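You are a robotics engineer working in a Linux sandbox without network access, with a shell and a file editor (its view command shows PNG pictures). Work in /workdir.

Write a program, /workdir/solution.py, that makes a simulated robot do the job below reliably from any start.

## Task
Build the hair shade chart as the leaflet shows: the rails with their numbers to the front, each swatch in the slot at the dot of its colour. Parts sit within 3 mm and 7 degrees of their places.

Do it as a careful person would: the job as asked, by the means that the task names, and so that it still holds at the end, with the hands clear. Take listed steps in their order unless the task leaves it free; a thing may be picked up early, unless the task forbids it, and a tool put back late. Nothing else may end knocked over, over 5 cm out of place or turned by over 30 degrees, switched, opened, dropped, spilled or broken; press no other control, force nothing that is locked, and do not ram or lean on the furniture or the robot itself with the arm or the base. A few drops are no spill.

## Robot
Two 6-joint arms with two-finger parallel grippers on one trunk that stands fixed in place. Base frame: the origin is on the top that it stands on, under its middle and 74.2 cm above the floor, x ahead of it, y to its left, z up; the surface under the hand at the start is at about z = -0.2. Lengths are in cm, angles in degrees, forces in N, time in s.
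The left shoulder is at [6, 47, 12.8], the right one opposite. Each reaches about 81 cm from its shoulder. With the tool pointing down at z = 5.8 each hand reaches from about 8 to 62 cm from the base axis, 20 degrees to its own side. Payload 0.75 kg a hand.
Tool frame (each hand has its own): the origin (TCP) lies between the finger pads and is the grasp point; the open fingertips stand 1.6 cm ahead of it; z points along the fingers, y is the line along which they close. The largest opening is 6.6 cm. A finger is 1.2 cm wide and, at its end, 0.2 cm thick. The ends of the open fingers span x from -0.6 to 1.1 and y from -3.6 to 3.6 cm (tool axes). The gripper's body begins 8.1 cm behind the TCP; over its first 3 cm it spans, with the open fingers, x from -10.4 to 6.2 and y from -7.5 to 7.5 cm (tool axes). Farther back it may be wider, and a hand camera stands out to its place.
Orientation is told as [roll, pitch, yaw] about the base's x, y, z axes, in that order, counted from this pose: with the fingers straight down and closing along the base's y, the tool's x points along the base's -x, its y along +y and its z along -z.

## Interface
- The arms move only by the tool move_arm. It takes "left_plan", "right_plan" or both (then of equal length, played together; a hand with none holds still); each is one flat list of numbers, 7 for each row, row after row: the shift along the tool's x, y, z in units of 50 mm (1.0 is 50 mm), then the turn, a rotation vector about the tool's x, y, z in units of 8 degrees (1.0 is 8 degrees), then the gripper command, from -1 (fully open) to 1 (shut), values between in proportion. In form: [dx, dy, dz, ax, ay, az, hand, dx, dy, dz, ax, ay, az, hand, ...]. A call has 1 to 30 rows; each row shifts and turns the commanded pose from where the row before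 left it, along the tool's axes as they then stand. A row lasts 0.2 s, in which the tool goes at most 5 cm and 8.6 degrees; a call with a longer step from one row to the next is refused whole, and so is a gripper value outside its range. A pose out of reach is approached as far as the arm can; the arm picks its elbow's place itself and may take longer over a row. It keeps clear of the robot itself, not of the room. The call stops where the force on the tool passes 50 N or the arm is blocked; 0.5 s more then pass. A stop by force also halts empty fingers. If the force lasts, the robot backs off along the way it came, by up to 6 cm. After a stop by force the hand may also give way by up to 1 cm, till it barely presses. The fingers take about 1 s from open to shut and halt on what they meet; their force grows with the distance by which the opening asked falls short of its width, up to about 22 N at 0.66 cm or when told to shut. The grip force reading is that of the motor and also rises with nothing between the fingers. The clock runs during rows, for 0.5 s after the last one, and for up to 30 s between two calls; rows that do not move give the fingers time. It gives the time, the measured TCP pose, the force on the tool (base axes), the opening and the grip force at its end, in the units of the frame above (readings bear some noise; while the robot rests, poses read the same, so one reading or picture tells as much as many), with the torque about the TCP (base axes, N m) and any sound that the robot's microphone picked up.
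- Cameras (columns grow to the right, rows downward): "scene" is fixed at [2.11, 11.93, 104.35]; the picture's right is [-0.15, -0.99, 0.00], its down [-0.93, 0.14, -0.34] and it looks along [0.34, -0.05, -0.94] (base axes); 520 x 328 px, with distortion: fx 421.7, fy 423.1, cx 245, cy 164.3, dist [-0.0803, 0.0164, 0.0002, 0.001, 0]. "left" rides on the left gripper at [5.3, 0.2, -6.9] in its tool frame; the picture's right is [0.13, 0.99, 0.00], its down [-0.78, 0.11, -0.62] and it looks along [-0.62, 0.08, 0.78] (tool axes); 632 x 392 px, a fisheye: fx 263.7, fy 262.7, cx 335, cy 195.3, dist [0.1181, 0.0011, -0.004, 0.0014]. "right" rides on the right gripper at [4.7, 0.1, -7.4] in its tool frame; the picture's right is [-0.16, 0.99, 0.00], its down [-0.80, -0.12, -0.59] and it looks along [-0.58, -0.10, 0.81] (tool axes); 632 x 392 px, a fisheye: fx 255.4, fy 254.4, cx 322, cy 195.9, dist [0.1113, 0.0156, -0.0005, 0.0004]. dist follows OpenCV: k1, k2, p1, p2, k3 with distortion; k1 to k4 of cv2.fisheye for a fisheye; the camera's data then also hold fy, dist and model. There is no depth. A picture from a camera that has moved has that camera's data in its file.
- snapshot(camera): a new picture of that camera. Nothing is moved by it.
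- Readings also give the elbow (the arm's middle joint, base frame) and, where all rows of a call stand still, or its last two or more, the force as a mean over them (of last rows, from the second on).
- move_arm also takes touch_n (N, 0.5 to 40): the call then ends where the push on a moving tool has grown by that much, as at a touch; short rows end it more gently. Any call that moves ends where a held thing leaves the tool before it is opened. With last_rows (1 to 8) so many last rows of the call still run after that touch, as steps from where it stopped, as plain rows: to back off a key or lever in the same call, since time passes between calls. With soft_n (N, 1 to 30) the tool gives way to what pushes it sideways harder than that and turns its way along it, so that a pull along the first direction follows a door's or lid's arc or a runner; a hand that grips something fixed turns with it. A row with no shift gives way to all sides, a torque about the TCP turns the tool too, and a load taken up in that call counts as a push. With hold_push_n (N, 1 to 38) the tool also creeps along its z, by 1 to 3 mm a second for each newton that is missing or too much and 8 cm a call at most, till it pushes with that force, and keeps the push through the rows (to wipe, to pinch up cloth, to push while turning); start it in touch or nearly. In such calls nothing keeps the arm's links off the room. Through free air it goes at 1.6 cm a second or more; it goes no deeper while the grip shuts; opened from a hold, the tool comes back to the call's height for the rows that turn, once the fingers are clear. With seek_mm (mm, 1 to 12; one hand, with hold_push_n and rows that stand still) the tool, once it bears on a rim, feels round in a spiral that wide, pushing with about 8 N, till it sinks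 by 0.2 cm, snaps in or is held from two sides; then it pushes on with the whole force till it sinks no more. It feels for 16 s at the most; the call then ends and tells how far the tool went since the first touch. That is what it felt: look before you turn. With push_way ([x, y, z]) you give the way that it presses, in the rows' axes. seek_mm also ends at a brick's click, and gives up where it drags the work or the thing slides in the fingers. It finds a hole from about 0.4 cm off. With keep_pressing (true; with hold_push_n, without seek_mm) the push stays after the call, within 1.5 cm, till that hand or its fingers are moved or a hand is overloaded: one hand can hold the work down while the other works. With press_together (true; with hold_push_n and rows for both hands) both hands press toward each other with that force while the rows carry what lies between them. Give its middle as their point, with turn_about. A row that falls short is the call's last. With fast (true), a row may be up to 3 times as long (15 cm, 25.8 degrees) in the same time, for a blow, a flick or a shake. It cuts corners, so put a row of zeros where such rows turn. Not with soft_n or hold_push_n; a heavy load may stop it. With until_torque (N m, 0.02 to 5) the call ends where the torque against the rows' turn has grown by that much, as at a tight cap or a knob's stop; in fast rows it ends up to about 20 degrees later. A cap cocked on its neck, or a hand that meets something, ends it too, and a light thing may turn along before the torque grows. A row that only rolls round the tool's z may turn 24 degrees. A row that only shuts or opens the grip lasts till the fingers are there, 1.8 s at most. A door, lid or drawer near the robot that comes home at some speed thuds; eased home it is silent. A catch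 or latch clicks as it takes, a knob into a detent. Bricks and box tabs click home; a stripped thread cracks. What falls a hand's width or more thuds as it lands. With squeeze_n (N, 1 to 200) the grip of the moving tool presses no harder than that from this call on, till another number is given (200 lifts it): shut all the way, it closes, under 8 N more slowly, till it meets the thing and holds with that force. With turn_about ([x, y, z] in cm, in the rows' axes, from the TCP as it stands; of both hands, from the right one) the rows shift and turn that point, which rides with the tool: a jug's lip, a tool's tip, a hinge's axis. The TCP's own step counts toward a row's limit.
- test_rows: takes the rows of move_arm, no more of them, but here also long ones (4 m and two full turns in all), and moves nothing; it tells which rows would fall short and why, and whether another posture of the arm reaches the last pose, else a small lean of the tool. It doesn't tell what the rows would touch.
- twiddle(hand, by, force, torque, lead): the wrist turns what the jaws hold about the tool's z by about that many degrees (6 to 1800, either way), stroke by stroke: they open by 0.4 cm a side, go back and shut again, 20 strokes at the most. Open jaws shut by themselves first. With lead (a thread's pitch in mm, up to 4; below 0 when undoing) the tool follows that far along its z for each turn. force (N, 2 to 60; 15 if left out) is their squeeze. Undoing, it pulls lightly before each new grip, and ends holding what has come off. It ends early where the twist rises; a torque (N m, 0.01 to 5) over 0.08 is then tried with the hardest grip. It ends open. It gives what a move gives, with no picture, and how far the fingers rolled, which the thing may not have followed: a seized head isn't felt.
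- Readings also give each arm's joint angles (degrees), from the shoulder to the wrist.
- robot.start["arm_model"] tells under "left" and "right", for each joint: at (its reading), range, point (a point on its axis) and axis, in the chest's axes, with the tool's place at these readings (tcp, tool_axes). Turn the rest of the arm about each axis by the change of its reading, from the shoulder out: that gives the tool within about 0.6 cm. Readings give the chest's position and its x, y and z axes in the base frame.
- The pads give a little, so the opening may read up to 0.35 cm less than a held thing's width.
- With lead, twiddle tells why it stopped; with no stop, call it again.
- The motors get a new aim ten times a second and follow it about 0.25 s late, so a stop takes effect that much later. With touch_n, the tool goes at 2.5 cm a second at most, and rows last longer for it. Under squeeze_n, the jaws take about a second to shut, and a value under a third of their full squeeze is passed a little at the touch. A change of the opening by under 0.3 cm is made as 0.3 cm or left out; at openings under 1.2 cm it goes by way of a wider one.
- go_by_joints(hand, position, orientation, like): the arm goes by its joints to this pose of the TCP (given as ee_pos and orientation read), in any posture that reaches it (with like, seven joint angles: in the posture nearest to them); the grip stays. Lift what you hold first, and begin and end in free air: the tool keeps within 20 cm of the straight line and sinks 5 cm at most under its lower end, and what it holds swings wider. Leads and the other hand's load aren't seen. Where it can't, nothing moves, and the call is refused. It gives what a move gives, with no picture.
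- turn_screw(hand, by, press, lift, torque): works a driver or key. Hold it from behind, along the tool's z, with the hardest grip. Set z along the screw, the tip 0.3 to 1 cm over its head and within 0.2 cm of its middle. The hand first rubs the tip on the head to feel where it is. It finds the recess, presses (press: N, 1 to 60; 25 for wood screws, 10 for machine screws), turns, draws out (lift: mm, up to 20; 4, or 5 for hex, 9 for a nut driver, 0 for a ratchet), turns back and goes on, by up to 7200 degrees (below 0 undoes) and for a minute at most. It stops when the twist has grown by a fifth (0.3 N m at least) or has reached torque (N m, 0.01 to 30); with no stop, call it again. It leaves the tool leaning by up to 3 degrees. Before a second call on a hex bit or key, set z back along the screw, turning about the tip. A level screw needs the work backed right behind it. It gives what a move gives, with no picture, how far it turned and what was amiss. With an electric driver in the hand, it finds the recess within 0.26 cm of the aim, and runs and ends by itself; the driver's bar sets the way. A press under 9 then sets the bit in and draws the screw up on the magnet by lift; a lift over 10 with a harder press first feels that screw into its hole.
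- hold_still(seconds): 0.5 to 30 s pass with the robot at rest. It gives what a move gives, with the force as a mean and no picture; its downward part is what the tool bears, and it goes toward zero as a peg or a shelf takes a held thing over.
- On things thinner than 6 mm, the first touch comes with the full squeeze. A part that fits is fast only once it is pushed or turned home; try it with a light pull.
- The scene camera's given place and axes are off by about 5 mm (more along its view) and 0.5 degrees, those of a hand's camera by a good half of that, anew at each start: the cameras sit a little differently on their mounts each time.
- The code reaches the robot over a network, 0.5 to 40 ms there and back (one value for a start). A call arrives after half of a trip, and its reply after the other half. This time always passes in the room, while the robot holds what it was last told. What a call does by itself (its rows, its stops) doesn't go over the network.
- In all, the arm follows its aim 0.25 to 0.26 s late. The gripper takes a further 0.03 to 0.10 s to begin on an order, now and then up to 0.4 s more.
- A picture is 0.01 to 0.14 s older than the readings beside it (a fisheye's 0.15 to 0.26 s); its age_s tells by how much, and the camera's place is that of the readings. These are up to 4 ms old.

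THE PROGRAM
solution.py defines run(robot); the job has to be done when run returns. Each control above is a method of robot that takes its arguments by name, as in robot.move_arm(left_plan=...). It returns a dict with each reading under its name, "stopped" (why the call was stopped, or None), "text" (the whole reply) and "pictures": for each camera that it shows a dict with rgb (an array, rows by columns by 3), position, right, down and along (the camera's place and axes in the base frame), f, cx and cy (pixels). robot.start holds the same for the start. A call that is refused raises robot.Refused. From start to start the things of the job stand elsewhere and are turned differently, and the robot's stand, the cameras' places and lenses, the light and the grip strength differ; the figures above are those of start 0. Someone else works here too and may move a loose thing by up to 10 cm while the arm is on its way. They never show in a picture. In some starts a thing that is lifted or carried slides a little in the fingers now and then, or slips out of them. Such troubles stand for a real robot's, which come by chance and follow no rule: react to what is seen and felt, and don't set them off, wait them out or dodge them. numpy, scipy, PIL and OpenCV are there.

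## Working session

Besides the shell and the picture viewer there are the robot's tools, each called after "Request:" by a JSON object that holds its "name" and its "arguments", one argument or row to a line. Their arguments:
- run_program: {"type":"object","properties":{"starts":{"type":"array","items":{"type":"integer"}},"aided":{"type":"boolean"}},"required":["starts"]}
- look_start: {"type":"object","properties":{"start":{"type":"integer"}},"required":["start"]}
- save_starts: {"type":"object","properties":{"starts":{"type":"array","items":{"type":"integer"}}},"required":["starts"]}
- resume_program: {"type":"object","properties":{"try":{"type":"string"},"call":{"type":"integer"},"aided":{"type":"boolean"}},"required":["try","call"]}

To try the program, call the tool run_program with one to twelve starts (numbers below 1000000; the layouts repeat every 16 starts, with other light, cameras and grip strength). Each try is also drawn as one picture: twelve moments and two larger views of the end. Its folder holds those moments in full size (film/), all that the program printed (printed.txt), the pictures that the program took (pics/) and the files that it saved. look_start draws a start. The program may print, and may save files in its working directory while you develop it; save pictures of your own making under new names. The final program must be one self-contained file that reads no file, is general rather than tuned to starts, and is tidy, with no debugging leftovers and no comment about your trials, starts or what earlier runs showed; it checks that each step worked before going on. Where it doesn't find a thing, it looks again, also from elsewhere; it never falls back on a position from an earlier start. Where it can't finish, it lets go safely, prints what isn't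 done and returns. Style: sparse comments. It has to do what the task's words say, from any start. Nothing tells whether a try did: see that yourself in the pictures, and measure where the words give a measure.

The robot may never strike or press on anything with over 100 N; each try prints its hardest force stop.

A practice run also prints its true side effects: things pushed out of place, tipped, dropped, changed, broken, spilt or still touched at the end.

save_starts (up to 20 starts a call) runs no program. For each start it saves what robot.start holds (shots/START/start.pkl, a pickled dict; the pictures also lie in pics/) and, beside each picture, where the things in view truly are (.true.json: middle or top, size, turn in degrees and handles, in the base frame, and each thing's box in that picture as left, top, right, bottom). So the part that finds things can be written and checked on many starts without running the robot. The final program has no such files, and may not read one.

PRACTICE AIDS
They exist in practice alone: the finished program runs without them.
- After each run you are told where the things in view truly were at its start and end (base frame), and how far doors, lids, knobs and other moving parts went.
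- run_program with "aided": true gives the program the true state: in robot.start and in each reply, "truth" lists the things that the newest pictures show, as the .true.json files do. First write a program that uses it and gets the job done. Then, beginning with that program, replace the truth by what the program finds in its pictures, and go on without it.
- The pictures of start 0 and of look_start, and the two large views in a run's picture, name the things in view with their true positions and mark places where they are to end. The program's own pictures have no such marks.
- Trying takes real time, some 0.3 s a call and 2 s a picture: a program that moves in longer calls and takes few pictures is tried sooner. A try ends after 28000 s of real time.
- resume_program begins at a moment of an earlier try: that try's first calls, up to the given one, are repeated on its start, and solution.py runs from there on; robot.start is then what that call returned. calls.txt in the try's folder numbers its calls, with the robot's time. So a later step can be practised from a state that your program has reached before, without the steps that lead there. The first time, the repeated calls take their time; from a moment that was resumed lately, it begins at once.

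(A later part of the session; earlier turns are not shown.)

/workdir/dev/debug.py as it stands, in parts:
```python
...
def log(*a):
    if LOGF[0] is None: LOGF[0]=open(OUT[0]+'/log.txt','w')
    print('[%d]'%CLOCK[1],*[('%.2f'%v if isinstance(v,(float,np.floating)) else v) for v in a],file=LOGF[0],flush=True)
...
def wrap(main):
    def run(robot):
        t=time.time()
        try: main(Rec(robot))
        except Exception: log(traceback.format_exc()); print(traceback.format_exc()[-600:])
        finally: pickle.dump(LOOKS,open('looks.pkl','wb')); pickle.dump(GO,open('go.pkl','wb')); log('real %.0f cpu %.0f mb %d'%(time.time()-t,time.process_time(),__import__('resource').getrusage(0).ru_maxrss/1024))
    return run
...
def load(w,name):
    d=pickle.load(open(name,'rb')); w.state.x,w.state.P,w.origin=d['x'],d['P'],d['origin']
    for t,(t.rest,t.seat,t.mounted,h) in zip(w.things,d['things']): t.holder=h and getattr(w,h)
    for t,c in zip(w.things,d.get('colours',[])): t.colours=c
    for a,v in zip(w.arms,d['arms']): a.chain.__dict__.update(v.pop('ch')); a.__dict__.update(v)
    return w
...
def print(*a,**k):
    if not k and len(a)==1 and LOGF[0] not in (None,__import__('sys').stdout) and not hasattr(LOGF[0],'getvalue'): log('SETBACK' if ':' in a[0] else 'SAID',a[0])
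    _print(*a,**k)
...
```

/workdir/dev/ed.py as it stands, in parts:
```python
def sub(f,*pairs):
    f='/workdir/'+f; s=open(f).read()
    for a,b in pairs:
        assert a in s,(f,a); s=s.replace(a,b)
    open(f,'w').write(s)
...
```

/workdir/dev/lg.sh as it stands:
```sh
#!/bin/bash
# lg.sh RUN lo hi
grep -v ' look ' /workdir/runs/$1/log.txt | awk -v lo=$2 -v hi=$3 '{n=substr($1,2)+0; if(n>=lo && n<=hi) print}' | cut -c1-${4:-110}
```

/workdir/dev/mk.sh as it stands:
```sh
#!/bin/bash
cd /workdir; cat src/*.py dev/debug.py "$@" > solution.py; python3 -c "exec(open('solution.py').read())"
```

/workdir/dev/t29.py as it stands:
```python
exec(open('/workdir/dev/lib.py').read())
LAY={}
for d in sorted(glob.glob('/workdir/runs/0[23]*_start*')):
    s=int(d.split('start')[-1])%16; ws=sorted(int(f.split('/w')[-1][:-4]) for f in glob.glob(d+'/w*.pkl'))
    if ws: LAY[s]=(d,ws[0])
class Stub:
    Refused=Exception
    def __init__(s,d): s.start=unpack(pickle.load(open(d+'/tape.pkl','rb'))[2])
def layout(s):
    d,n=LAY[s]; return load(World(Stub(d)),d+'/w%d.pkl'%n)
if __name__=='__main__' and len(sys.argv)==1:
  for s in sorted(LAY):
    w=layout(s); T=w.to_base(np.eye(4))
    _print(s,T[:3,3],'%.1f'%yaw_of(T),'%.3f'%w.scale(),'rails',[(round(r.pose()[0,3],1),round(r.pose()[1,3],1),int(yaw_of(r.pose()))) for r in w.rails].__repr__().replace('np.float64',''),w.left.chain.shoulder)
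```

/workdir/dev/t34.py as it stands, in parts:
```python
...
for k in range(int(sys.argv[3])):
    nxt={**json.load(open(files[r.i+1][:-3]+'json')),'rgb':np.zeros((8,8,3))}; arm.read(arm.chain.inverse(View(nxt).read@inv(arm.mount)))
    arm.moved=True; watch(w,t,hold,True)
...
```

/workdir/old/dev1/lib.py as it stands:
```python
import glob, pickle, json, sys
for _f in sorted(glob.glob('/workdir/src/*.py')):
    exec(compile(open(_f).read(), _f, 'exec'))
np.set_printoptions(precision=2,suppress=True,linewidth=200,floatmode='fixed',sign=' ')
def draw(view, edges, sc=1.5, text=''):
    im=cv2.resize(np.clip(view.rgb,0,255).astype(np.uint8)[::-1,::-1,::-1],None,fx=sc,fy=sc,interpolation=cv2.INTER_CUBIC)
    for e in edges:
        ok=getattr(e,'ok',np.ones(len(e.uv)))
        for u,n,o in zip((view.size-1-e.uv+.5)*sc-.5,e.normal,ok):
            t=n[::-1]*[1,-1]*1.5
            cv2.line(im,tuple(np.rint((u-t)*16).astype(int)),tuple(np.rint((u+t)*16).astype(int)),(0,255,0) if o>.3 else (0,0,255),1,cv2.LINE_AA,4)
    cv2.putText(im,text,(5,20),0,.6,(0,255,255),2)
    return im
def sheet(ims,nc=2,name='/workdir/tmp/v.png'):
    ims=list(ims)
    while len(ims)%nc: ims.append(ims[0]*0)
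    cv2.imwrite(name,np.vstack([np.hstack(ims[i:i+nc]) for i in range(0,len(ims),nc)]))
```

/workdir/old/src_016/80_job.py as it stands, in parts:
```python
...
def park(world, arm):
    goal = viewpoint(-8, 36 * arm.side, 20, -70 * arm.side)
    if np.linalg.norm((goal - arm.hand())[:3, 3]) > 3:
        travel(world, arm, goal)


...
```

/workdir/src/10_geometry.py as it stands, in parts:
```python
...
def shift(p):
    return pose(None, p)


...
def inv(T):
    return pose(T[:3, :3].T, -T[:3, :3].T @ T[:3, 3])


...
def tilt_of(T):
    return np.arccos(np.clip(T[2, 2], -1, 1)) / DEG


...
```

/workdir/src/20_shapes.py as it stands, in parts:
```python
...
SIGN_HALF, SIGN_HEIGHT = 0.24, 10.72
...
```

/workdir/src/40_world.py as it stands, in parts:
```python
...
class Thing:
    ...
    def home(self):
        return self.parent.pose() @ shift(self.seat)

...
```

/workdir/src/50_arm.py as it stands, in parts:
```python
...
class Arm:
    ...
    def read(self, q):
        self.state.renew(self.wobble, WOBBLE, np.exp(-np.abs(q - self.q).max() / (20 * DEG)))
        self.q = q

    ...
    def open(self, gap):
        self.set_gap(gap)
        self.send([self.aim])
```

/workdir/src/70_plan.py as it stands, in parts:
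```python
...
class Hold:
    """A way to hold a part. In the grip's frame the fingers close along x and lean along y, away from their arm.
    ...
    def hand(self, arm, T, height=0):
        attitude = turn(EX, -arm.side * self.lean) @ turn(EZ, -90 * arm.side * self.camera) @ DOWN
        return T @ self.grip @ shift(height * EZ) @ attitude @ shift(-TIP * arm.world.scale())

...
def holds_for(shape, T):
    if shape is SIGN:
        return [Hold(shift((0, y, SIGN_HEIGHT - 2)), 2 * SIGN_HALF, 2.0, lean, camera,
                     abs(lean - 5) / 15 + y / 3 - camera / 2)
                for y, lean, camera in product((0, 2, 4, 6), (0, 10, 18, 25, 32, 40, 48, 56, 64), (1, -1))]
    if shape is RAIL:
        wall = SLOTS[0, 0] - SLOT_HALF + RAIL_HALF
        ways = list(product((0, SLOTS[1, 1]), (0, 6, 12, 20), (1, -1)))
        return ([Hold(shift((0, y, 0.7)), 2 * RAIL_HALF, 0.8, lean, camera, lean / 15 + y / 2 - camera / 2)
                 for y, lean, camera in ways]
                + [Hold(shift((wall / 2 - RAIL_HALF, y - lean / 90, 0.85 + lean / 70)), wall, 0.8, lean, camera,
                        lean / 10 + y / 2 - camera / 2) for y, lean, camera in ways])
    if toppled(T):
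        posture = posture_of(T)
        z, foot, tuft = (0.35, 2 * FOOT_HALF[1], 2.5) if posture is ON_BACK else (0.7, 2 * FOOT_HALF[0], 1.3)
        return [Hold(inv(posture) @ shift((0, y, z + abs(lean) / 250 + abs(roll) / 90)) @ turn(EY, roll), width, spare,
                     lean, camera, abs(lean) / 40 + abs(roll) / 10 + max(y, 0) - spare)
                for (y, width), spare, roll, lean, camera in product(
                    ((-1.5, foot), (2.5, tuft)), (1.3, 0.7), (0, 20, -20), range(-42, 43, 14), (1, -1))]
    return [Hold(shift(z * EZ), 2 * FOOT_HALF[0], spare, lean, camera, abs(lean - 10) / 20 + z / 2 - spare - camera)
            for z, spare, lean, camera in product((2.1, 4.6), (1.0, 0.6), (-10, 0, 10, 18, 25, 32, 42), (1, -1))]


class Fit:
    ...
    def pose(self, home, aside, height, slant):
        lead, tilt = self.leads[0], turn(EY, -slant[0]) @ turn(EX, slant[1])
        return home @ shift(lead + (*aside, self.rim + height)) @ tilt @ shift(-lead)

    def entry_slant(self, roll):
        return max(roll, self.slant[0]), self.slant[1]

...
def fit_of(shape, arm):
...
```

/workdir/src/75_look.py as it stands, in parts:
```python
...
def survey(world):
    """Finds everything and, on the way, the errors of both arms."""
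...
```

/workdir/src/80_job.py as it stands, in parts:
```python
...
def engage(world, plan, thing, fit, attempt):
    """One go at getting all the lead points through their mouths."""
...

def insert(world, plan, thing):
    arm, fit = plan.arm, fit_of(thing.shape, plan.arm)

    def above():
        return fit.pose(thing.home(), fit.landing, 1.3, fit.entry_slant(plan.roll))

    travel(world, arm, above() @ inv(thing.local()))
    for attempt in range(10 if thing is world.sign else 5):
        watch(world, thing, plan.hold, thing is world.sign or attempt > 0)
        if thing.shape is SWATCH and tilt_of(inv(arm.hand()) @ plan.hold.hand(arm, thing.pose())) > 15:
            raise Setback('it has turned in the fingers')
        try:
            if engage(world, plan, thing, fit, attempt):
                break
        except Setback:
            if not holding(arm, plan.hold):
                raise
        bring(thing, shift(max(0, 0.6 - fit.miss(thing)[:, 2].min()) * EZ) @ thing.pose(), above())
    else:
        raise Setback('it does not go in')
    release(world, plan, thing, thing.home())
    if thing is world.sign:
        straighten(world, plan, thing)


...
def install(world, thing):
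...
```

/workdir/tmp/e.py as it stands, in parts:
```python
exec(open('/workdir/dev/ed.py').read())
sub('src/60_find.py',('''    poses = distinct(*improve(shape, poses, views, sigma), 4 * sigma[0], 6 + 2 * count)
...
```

View /workdir/tmp/a179.png

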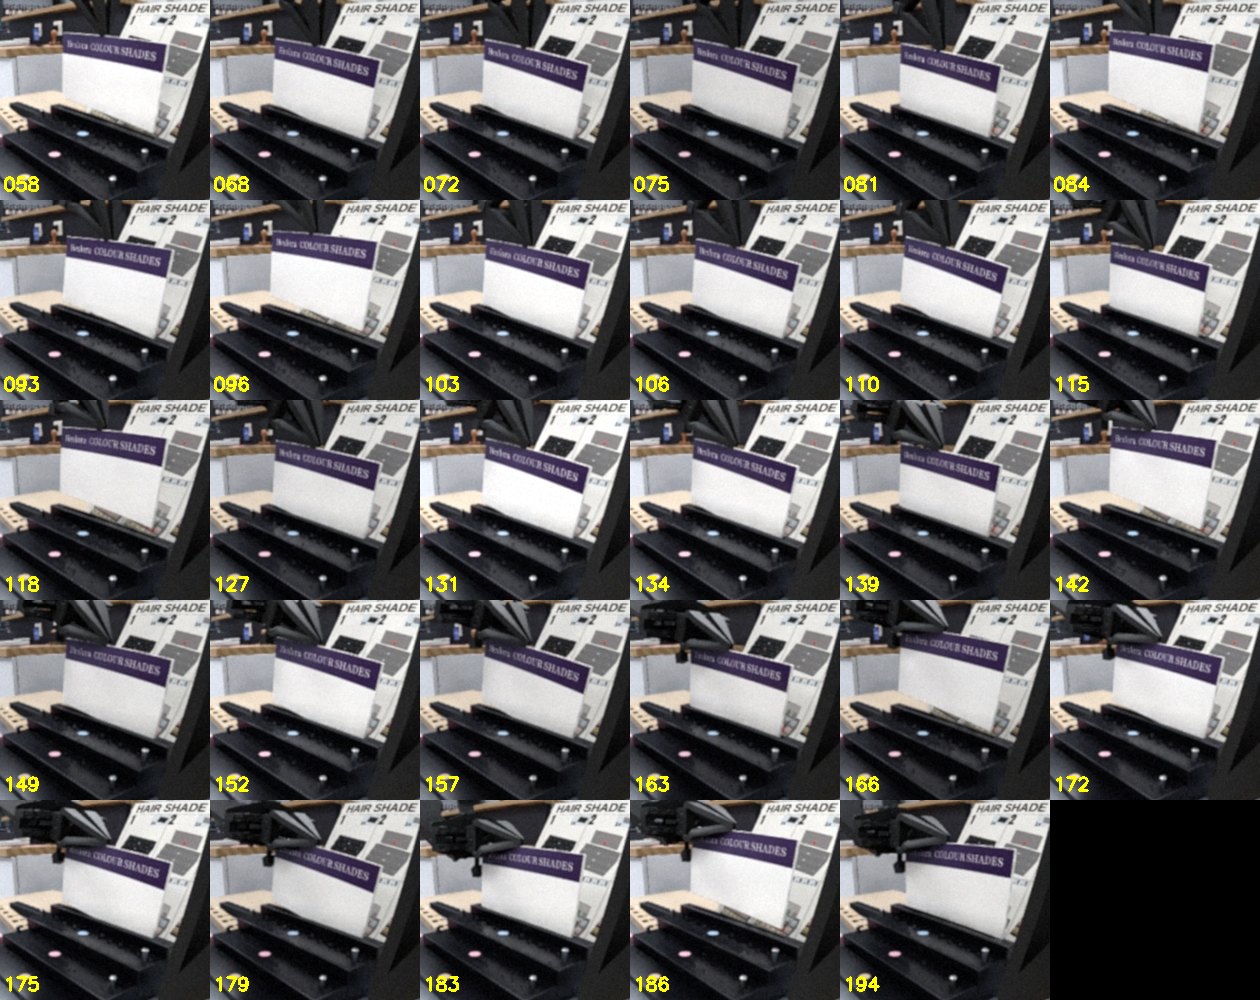

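```bash
cd /workdir && sed -i 's/np.zeros((8,8,3))/np.zeros((80,80,3))/' dev/t34.py; export OMP_NUM_THREADS=1; python3 dev/t34.py 035_start179 036_start179 29 2>&1 | cut -c1-150 | grep -v 'look ' | sed 's/ stand//' 
```

```text
left c0.8 [0.0, 0.0, 8.7] w0.5 sp2.0 lean 25 cam 1 roll 0 
[43] watch 0.40 0.86 [ 0.01  0.05 -0.98  1.21  0.39  0.05]
[46] watch 0.40 0.90 [-0.01 -0.14 -1.88  0.93  0.06 -0.05]
[46]    miss [ 0.07  0.39  0.71] [ 0.12  0.36  1.91] tw [ 3.44 -0.31 -0.14] tips [ 0.04 -0.09 13.56]
[54] watch 0.40 0.91 [ 0.02 -0.26 -2.13  1.59 -0.95 -0.06]
[54]    miss [ 0.10 -0.16 -1.02] [ 0.05 -0.23  0.62] tw [ 4.70 -0.51  0.12] tips [-0.01 -0.76 12.29]
[57] watch 0.40 0.75 [ 0.04  0.07 -1.96  4.01 -1.15 -0.39]
[57]    miss [-0.15  0.33 -1.37] [-0.02  0.21  0.81] tw [ 6.27 -0.51 -0.41] tips [-0.19 -0.82 12.00]
[60] watch 0.40 0.75 [ 0.08  0.12 -1.97  6.16 -1.85 -0.78]
[60]    miss [-0.14  0.44 -1.40] [-0.12  0.31  0.83] tw [ 6.42 -0.65 -0.08] tips [-0.26 -0.73 12.00]
[64] watch 0.40 0.68 [ 0.11  0.30 -2.01 12.03 -2.52 -0.87]
[64]    miss [-0.20  1.02 -1.62] [-0.04  0.95  0.15] tw [ 5.05 -0.86 -0.49] tips [-0.31  0.16 11.64]
[67] watch 0.40 0.85 [ 0.15  0.05 -2.00 12.57 -3.76 -0.22]
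[67]    miss [-0.13  0.86  0.62] [-0.25  0.78  2.41] tw [ 5.12 -0.69  0.34] tips [-0.34  0.25 13.86]
[74] watch 0.40 0.81 [ 0.02  0.21 -2.06 12.47 -0.60 -0.73]
[74]    miss [-0.04 -0.11  0.08] [ 0.11 -0.14  1.17] tw [ 3.13  2.78 -0.34] tips [ 0.56 -0.47 13.05]
[77] watch 0.40 0.82 [ 0.04  0.31 -2.08 11.61 -1.27 -0.27]
[77]    miss [ 0.25  0.42  1.03] [ 0.03  0.40  1.90] tw [ 2.51 -0.29  0.63] tips [  0.09   0.05  13.94]
[82] watch 0.40 0.76 [ 0.03  0.41 -2.01 13.23 -0.70 -0.52]
[82]    miss [ 0.06  0.28 -1.15] [ 0.12  0.18  0.77] tw [ 5.51  0.63 -0.15] tips [ 0.21 -0.75 12.19]
[85] watch 0.40 0.72 [ 0.02  0.73 -2.05 17.61 -0.65 -0.46]
[85]    miss [ 0.09  1.09 -1.75] [ 0.13  0.88  1.18] tw [ 8.40 -0.12 -0.13] tips [ 0.10 -0.68 12.14]
[88] watch 0.40 0.71 [ 0.00  1.06 -1.98 25.66 -0.24 -0.87]
[88]    miss [-0.16  2.41 -2.53] [ 0.04  1.80  2.40] tw [14.26  0.49 -0.50] tips [ 0.04 -0.69 12.20]
[92] watch 0.40 0.49 [ 0.04  0.83 -1.98 26.32 -1.07 -0.92]
[92]    miss [-0.05  1.38 -1.66] [ 0.11  1.29  0.19] tw [ 5.30 -0.81 -0.50] tips [-0.12  0.46 11.75]
[95] watch 0.40 0.70 [ 0.06  0.70 -2.01 26.51 -1.52 -0.78]
[95]    miss [ 0.13  0.66  1.32] [-0.03  0.60  2.77] tw [ 4.18 -0.56  0.44] tips [-0.06  0.11 14.53]
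[103] watch 0.40 0.79 [ 0.04  0.78 -2.07 27.88 -1.22 -0.80]
[103]    miss [ 0.18  0.17 -1.30] [ 0.15  0.08  0.59] tw [ 5.43 -0.42  0.07] tips [ 0.09 -0.63 12.20]
[106] watch 0.40 0 [ 0.03  0.94 -1.99 30.89 -0.98 -1.11]
[106]    miss [ 0.01  0.40 -1.63] [ 0.65  0.22  0.98] tw [ 7.48 -0.05 -1.83] tips [ 0.32 -0.90 12.18]
[109] watch 0.40 0 [ 0.02  0.99 -1.94 33.32 -0.57 -2.56]
[109]    miss [-0.26  0.61 -1.57] [-0.12  0.45  0.95] tw [ 7.22 -0.44 -0.44] tips [-0.26 -0.61 12.18]
[113] watch 0.40 0.94 [ 0.07  1.23 -1.84 38.97 -1.00 -2.90]
[113]    miss [ 0.01  1.27 -1.62] [ 0.11  1.19  0.16] tw [ 5.09 -1.12 -0.32] tips [-0.16  0.46 11.82]
[116] watch 0.40 0 [ 0.06  1.25 -1.82 39.22 -1.00 -2.51]
[116]    miss [-0.08  0.77  1.16] [-0.06  0.71  2.71] tw [ 4.42 -0.54 -0.08] tips [-0.18  0.08 14.50]
[121] watch 0.40 0.59 [ 0.05  1.33 -1.80 40.77  0.17 -2.48]
[121]    miss [ 0.04  0.16 -0.88] [ 0.14  0.09  0.89] tw [ 5.08  0.98 -0.26] tips [ 0.25 -0.68 12.59]
[124] watch 0.40 0.26 [ 0.05  1.34 -1.74 43.18  0.37 -2.62]
[124]    miss [-0.07  0.22 -1.19] [ 0.05  0.09  1.08] tw [ 6.51  0.47 -0.31] tips [ 0.04 -0.88 12.47]
[128] watch 0.40 0.03 [ 0.06  1.48 -1.70 47.83  0.20 -2.88]
[128]    miss [-0.16  0.50 -1.57] [-0.03  0.29  1.35] tw [ 8.40  0.02 -0.38] tips [-0.13 -0.94 12.43]
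[133] watch 0.40 0 [ 0.08  1.63 -1.64 53.23 -0.07 -3.24]
[133]    miss [-0.29  0.92 -1.56] [-0.05  0.85  0.09] tw [ 4.75 -0.36 -0.71] tips [-0.28  0.31 11.92]
[136] watch 0.40 0.11 [ 0.08  1.67 -1.57 54.55 -0.72 -1.83]
[136]    miss [ 0.45  1.05  0.66] [-0.12  0.94  2.74] tw [ 5.96  0.11  1.64] tips [  0.16   0.16  14.32]
[141] watch 0.40 0 [ 0.05  1.75 -1.52 56.15 -0.19 -1.35]
[141]    miss [ 0.20  0.22 -0.69] [ 0.15  0.13  1.19] tw [ 5.40  0.64  0.17] tips [ 0.27 -0.58 12.91]
[144] watch 0.40 0 [ 0.05  1.82 -1.48 58.53 -0.05 -1.25]
[144]    miss [-0.00  0.36 -1.17] [ 0.08  0.24  1.02] tw [ 6.29  0.35 -0.21] tips [ 0.08 -0.60 12.59]
[147] watch 0.40 0 [ 0.04  1.94 -1.39 62.35  0.13 -1.12]
[147]    miss [ 0.02  0.62 -1.53] [ 0.09  0.43  1.24] tw [ 7.94  0.17 -0.16] tips [ 0.06 -0.68 12.54]
[151] watch 0.40 0 [ 0.03  2.03 -1.29 65.26  0.19 -1.20]
[151]    miss [ 0.07  0.54 -0.48] [ 0.23  0.53  0.06] tw [ 1.55 -0.40 -0.46] tips [  0.05   0.55  12.56]
[154] watch 0.40 0 [ 0.03  2.02 -1.31 65.46  0.21 -1.30]
[154]    miss [-0.03  0.75  1.17] [ 0.08  0.69  2.70] tw [ 4.38  0.13 -0.31] tips [  0.04   0.21  14.69]
[161] watch 0.40 0 [ 0.06  1.90 -1.45 62.62 -0.55 -1.33]
[161]    miss [ 0.22 -0.96  0.23] [ 0.07 -0.96  0.39] tw [ 0.44 -0.60  0.41] tips [ 0.01 -0.63 13.05]
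```

```bash
cd /workdir && cat > dev/t35.py <<'E'
import glob,re,numpy as np,collections
N=collections.Counter(); runs=0
for d in sorted(glob.glob('runs/0[1-3]*/log.txt')):
    if int(d[5:8])<14: continue
    cur=None; out=[]; runs+=1
    for l in open(d):
        w=l.split()
        if len(w)<2: continue
        if w[1]=='=====': cur=w[3]; last=np.zeros(6); N[cur]+=1; k=0
        elif w[1]=='watch' and cur:
            v=np.array(re.findall(r'-?\d+\.\d+',l.split('[')[2]),float)
            if abs(v[2]-last[2])>.42: out.append('%s%d %.1f'%(cur[:2],k,v[2]-last[2]))
            last=v; k+=1
        elif w[1]=='SETBACK' and 'slipped' in l: out.append(cur[:2]+'%d OUT'%k)
    if out: print(d[5:-8],', '.join(out))
print(runs,N)
E
python3 dev/t35.py | cut -c1-170
```

```text
017_start2 si4 -0.4, si5 0.4
018_start105 si0 -0.5
018_start108 ra0 OUT, sw2 -0.6
019_start108 si1 -0.6
022_start124 si0 -0.7
024_start144 si1 -0.8, si2 0.5
025_start142 si1 1.2, si2 -0.5
025_start146 si0 0.5, si0 0.5
028_start158 si1 -1.5
031_start162 sw0 -0.9
033_start166 si1 -0.7, sw1 -0.6, sw0 -0.5
033_start169 ra1 -0.4, sw0 -0.6, sw1 -0.6
033_start170 sw0 OUT
034_start14 si5 0.4
034_start4 si1 0.7, si2 -0.7
034_start8 si3 0.7, si4 -0.7, si6 -0.5, si7 0.5, si16 0.5, si17 -0.5
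135 Counter({'swatch': 1306, 'rail': 369, 'sign': 164})
```

```bash
cd /workdir && python3 - <<'E'
import cv2,numpy as np,json
rows=[]
for r in ('035','036'):
    d='runs/%s_start179/pics/'%r
    rows.append(np.hstack([cv2.imread(d+n)[::-1,::-1][:,170:470] for n in ['052_left.png','055_left.png','059_left.png']]+[cv2.resize((255*(cv2.imread(d+'058_right.png')[::-1,::-1][0:157,270:420]/255)**.5).astype(np.uint8),(375,392))]))
    for n in ['046_left','052_left','055_left','059_left']: print(r,n,json.load(open(d+n+'.json'))['position'])
cv2.imwrite('tmp/a179.png',np.vstack(rows))
E
bash dev/lg.sh 028_start158 30 70 130; bash dev/lg.sh 024_start144 30 62 130
```

```text
035 046_left [35.01, 34.58, 18.02]
035 052_left [35.31, 34.46, 14.64]
035 055_left [35.34, 34.44, 17.25]
035 059_left [38.02, 7.12, 24.59]
036 046_left [35.03, 34.49, 18.06]
036 052_left [35.22, 34.48, 14.59]
036 055_left [35.2, 34.51, 17.08]
036 059_left [38.03, 7.17, 23.75]
[31] ===== header sign left c1.8 [0.0, 0.0, 8.7] w0.5 sp2.0 lean 40 cam 1 roll 0 
[37]   go [-0.07 -0.00 -0.03] [0.6, 0.3, 0.9]
[38]   go [-0.11 -0.03 -0.00] [-0.5, -0.3, 0.8]
[39]   go [ 0.09 -0.02 -0.10] [-0.4, -0.3, 1.3]
[42]   go [-0.06  0.01 -0.02] [-0.5, -0.5, -2.9]
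[43] watch 0.40 0 [-0.00  0.06  0.14  0.02 -0.15  0.13]
[44]   air  [ 0.81  1.19  1.39] [ 0.46  1.13  2.87] [-2.6, 4.7, -2.5]
[46] watch 0.44 0.47 [ 0.09  0.12 -1.34  2.85 -2.73  0.61]
[47]   air  [-0.24  0.70  0.63] [-0.08  0.65  2.00] [-3.3, 3.4, -2.1]
[48]   air  [-0.11  0.64  0.35] [-0.09  0.59  1.72] [0.2, -0.9, -0.5]
[49]   air  [-0.29  0.09  0.32] [-0.21  0.04  1.70] [4.9, -3.9, 0.5]
[50]   air  [-0.20  0.68  0.24] [-0.18  0.64  1.53] [1.6, -2.2, 1.2]
[52]   push [ 0.41  0.21 -0.91] [ 0.32  0.15  0.63] [4.6, -4.0, 0.2] [0.02, -0.07, 0.01]
[54] watch 0.40 0.71 [ 0.07  0.06 -1.56  2.01 -2.26  0.65]
[55]   push [ 0.23  0.07 -1.29] [ 0.28  0.07 -1.20] [3.9, -3.3, -0.3] [-0.05, -0.07, -0.05]
[57] watch 0.40 0.57 [ 0.05  0.10 -1.42  2.89 -1.41  0.03]
[58]   push [ 0.17  0.31 -1.32] [ 0.19  0.31 -1.23] [3.5, -5.4, -0.6] [-0.06, -0.09, -0.09]
[60] watch 0.40 0.71 [ 0.06  0.07 -1.60  1.75 -1.71  0.27]
[60] IN
[62]   go [ 0.12 -0.04  0.07] [-1.0, 1.1, -1.6]
[64] placed header HOME 0.52 [-0.27 -0.18 -0.03  0.06 -0.00 -0.19] alt 0.59 [-0.58 -0.18  2.01] st [ 0.03  0.02  0.07]
[64] ===== natural rail left c-0.5 [-1.1, 0.0, 0.8] w1.7 sp0.8 lean 0 cam 1 roll 0 
[67]   go [-0.05 -0.19 -0.11] [0.4, -0.1, 0.2]
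[68]   go [ 0.16  0.07  0.07] [0.9, -0.1, 1.9]
[69]   go [-0.05  0.02 -0.01] [1.7, -0.2, 1.3]
[31] ===== header sign left c-0.2 [0.0, 0.0, 8.7] w0.5 sp2.0 lean 10 cam 1 roll 0 
[37]   go [-0.04 -0.20  0.06] [3.4, 0.0, -0.3]
[38]   go [-0.07  0.08 -0.08] [0.0, -0.5, 1.4]
[39]   go [-0.05  0.06 -0.07] [0.4, 0.4, 0.9]
[42]   go [ 0.08  0.08 -0.25] [-0.5, -0.4, -1.7]
[43] watch 0.38 0.86 [ 0.05  0.17  0.04 -1.02 -1.40  0.31]
[44]   air  [-0.11  0.43  1.72] [-0.12  0.39  2.95] [-3.6, 3.8, -2.4]
[46] watch 0.38 0.91 [ 0.05 -0.43 -0.79 -6.14  0.24 -0.16]
[47]   air  [-0.03  0.86  0.58] [ 0.03  0.81  2.00] [-3.6, 3.6, -3.3]
[48]   air  [-0.03  0.65  0.45] [ 0.04  0.60  1.89] [-3.9, 4.8, -2.9]
[50]   push [ 0.08 -0.11 -0.77] [-0.04 -0.16  0.59] [5.4, -5.1, 1.5] [0.06, 0.0, 0.0]
[52] watch 0.38 0.80 [ 0.02  0.31 -0.27 -4.23  0.09 -0.29]
[53]   push [ 0.09  0.13 -0.90] [-0.05  0.07  0.66] [5.2, -3.6, 2.0] [0.13, 0.06, -0.03]
[55] watch 0.38 0.81 [ 0.02  0.26 -0.26 -4.04  0.19 -0.55]
[56]   push [ 0.13  0.11 -0.94] [-0.00  0.05  0.53] [5.0, -4.6, 1.0] [0.15, 0.03, -0.08]
[58] watch 0.38 0.83 [ 0.01  0.27 -0.26 -3.85  0.34 -0.75]
[60]   push [ 0.00  0.18 -1.48] [ 0.00  0.18 -1.49] [3.2, -3.6, 0.8] [-0.02, -0.12, -0.08]
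[62] watch 0.38 0.83 [ 0.02  0.22 -0.28 -3.85 -0.31 -0.72]
[62] IN
```

View /workdir/tmp/a179.png

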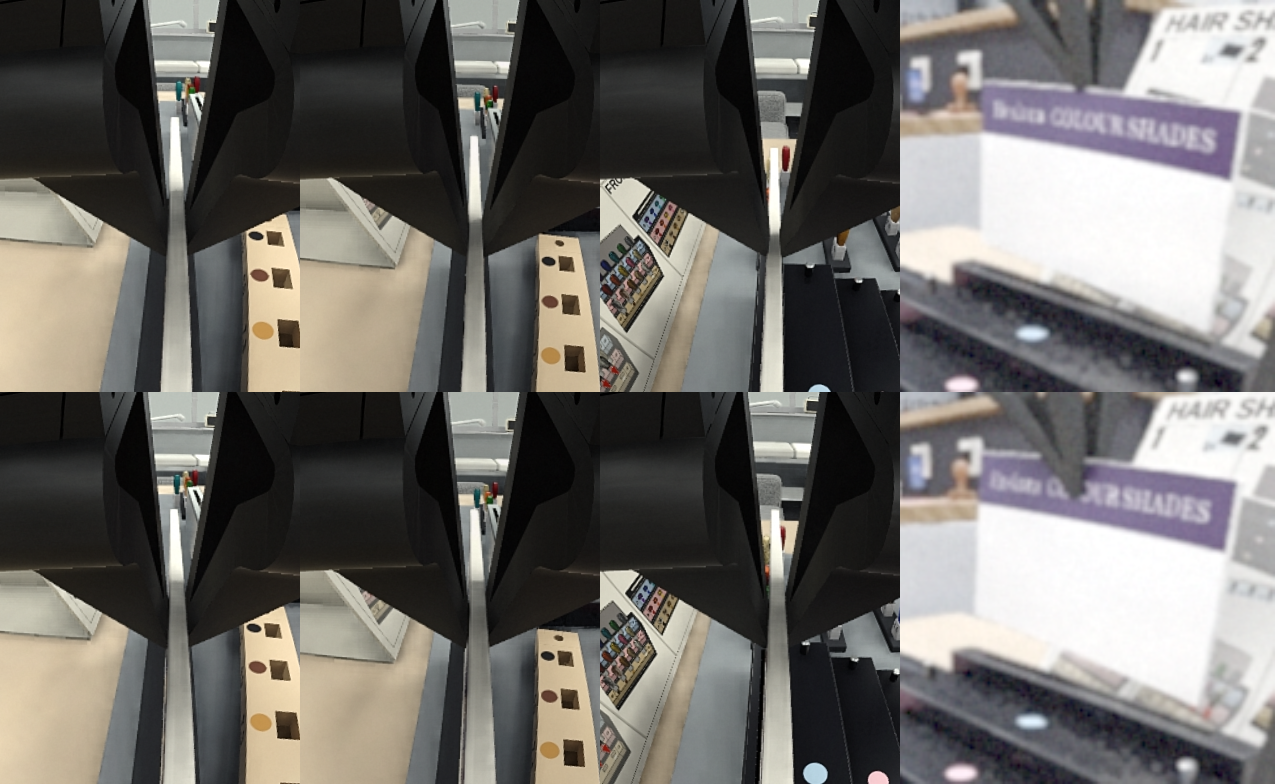

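```bash
cd /workdir && grep -h '===== header' runs/02[4-9]*/log.txt runs/03[0-3]*/log.txt | awk '{print $5,$7,$8,$9,$12,$13,$14,$15}' | sort | uniq -c | sort -rn | head -20; echo; grep -h '===== header' runs/034*/log.txt | cut -c1-100; cat dev/t30.sh; cat dev/t30.py; cat dev/x10.py
```

```text
     57 left [0.0, 0.0, 8.7] lean 25 cam 1
     16 left [0.0, 0.0, 8.7] lean 10 cam 1
     10 left [0.0, 0.0, 8.7] lean 40 cam 1
      8 left [0.0, 0.0, 8.7] lean 32 cam 1
      1 left [0.0, 0.0, 8.7] lean 18 cam 1

[31] ===== header sign left c3.4 [0.0, 0.0, 8.7] w0.5 sp2.0 lean 64 cam 1 roll 0 
[86] ===== header sign left c3.4 [0.0, 0.0, 8.7] w0.5 sp2.0 lean 64 cam 1 roll 0 
[31] ===== header sign left c3.4 [0.0, 0.0, 8.7] w0.5 sp2.0 lean 64 cam 1 roll 0 
[31] ===== header sign left c3.4 [0.0, 0.0, 8.7] w0.5 sp2.0 lean 64 cam 1 roll 0 
[50] ===== header sign left c3.4 [0.0, 0.0, 8.7] w0.5 sp2.0 lean 64 cam 1 roll 0 
[31] ===== header sign left c2.9 [0.0, 0.0, 8.7] w0.5 sp2.0 lean 56 cam 1 roll 0 
[31] ===== header sign left c2.4 [0.0, 0.0, 8.7] w0.5 sp2.0 lean 48 cam 1 roll 0 
[31] ===== header sign left c3.4 [0.0, 0.0, 8.7] w0.5 sp2.0 lean 64 cam 1 roll 0 
[31] ===== header sign left c2.4 [0.0, 0.0, 8.7] w0.5 sp2.0 lean 48 cam 1 roll 0 
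export OMP_NUM_THREADS=1; cd /workdir; (timeout 560 python3 dev/t30.py 0 $1 > tmp/a.txt 2>&1 & timeout 560 python3 dev/t30.py 1 $1 > tmp/b.txt 2>&1; wait); cat tmp/a.txt tmp/b.txt | sort -k3,3n | sed 's/ .True, True.//; s/ .9.0, 9.0.//'
import sys; A=sys.argv[1:]; sys.argv=['x','y']
exec(open('/workdir/dev/t29.py').read())
rng=np.random.default_rng(1)
def trial(s,x,y,yaw):
    w=layout(s); z=w.to_base(np.eye(4))[2,3]
    w.state.x[w.block[:6]]=0; w.origin=inv(shift((x,y,z))@turn(EZ,yaw))
    out=[]
    def inst(t):
        for k in range(3):
            p=plan_step(w,t)
            if p.cost>25: out.append('%s:NONE'%t.name[:4]); return
            if p.cost>(2.5 if p.spot is None else 6): out.append('%s:%.1f%s'%(t.name[:4],p.cost,'' if p.spot is None else '>')+('(l%d y%d)'%(p.hold.lean,p.hold.grip[1,3]) if t.shape is not SWATCH else ''))
            if p.spot is None: t.put(t.home(),RESTING); t.mounted=True; return
            t.put(p.spot,RESTING)
        out.append('%s:LOOP'%t.name[:4])
    globals()['install']=lambda w,t:inst(t)
    for t in [w.sign]+w.rails: inst(t)
    for r in w.rows[::-1]: fill(w,r)
    mast=Solids([(MAST,w.base())])
    _print(s,x,y,yaw,*out,[round(float(mast.room(a.parts(post_of(a)),9)),1) for a in w.arms],[bool(reaches(a,post_of(a))) for a in w.arms],flush=True)

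SEEN=[(34.3,10.9,6),(34.3,9.6,6),(36,4.4,8),(32,-2.1,13),(32,-.9,9),(34.6,4.7,-5),(34,2.9,-2),(32.2,-3,5),(32.4,1,-6),(30.2,2.1,-13),(31.6,4.2,-10),(33.7,-.6,-10),(32.2,-1.4,10),(35.5,3.8,7),(36.7,3.1,-7),(32.1,-2,8)]
CASES={'corner':list(product((29,38),(-6,3,13),(-15,0,15))),'mirror':[(x,-y,-a) for x,y,a in SEEN],
 'wide':[tuple(float(v) for v in np.round(np.array(SEEN[i%16])*[1,m,m]+rng.normal(size=3)*(1.2,2.5,2.5),1)) for i,m in enumerate([1]*16+[-1]*16)]}
for i,c in enumerate(CASES[A[1]]):
    s=int(rng.integers(16))
    if i%2==int(A[0]): trial(s,*c)
# forces the holds of layouts that lie farther to the right; only sign and rails
RNG=np.random.default_rng(int(time.time()*1000)%2**31); LEAN=RNG.choice([48,56,64]); MODES=list(RNG.permutation(3)); MODE=[None]
_holds=holds_for
def holds_for(shape,T):
    H=_holds(shape,T)
    if shape is SIGN: return [h for h in H if h.lean>=LEAN]
    if shape is RAIL and T[1,3]>15 and MODE[0]==0: return [h for h in H if h.grip[1,3]>2]
    if shape is RAIL and T[1,3]>15 and MODE[0]==1: return [h for h in H if h.lean>15]
    return H
_pc=plan_carry
def plan_carry(w,t,source,spots=()):
    if t.shape is RAIL and MODE[0]==2 and not spots:
        if source[1,3]>15: return Plan(np.inf)
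        NO.append(w.left)
    try: return _pc(w,t,source,spots)
    finally: NO.clear()
NO=[]; _reaches=reaches
def reaches(a,h): return a not in NO and _reaches(a,h)
def build(world):
    survey(world)
    install(world, world.sign)
    for r,MODE[0] in zip(world.rails,MODES): install(world,r)
    for arm in world.arms: park(world, arm)
undone=lambda w:[t.name for t in w.things[2:6] if not t.mounted]
main=run
run=wrap(main)
```

```bash
cd /workdir && cat dev/ed.py && python3 - <<'E'
exec(open('dev/ed.py').read())
sub('src/70_plan.py',("""        return [Hold(shift((0, y, SIGN_HEIGHT - 2)), 2 * SIGN_HALF, 2.0, lean, camera,
                     abs(lean - 5) / 15 + y / 3 - camera / 2)
""","""        return [Hold(shift((0, y, SIGN_HEIGHT - np.interp(lean, (20, 40), (4, 2)))), 2 * SIGN_HALF, 2.0, lean, camera,
                     abs(lean - 5) / 15 + y / 3 - camera / 2)
"""))
sub('src/80_job.py',("""def insert(world, plan, thing):
    arm, fit = plan.arm, fit_of(thing.shape, plan.arm)

    def above():
        return fit.pose(thing.home(), fit.landing, 1.3, fit.entry_slant(plan.roll))
""","""def turn_in_fingers(plan, thing):
    return tilt_of(inv(plan.arm.hand()) @ plan.hold.hand(plan.arm, thing.pose()))


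def ready_for_new_grip(plan, sign, fit):
    \"\"\"Whether the sign pivots in the fingers, but is far enough in its groove to stand by itself.\"\"\"
    miss = fit.miss(sign)
    return turn_in_fingers(plan, sign) > 6 and miss[:, 2].mean() < -0.3 and np.abs(miss[:, 0]).max() < 0.6


def insert(world, plan, thing):
    arm, fit = plan.arm, fit_of(thing.shape, plan.arm)

    def above():
        return fit.pose(thing.home(), fit.landing, 1.3, fit.entry_slant(plan.roll))
"""),("""            if engage(world, plan, thing, fit, attempt):
""","""            if engage(world, plan, thing, fit, attempt) or thing is world.sign and ready_for_new_grip(plan, thing, fit):
"""))
E
cat > dev/x12.py <<'E'
# the first grip on the sign is only at its very edge; sign only
RNG=np.random.default_rng(int(time.time()*1000)%2**31); FIRST=[RNG.uniform(.1,.4)]
_ps=plan_step
def plan_step(w,t):
    p=_ps(w,t)
    if FIRST and t is w.sign: p.hold.grip=shift((0,0,SIGN_HEIGHT-FIRST.pop()))
    return p
def build(world):
    survey(world)
    install(world, world.sign)
    for arm in world.arms: park(world, arm)
undone=lambda w:[t.name for t in w.things[2:3] if not t.mounted]
main=run
run=wrap(main)
E
bash dev/mk.sh dev/x12.py
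```

```text
def sub(f,*pairs):
    f='/workdir/'+f; s=open(f).read()
    for a,b in pairs:
        assert a in s,(f,a); s=s.replace(a,b)
    open(f,'w').write(s)
def span(f,a,b,new):
    f='/workdir/'+f; s=open(f).read(); i=s.index(a); j=s.index(b,i) if b else len(s)
    open(f,'w').write(s[:i]+new+s[j:])
```

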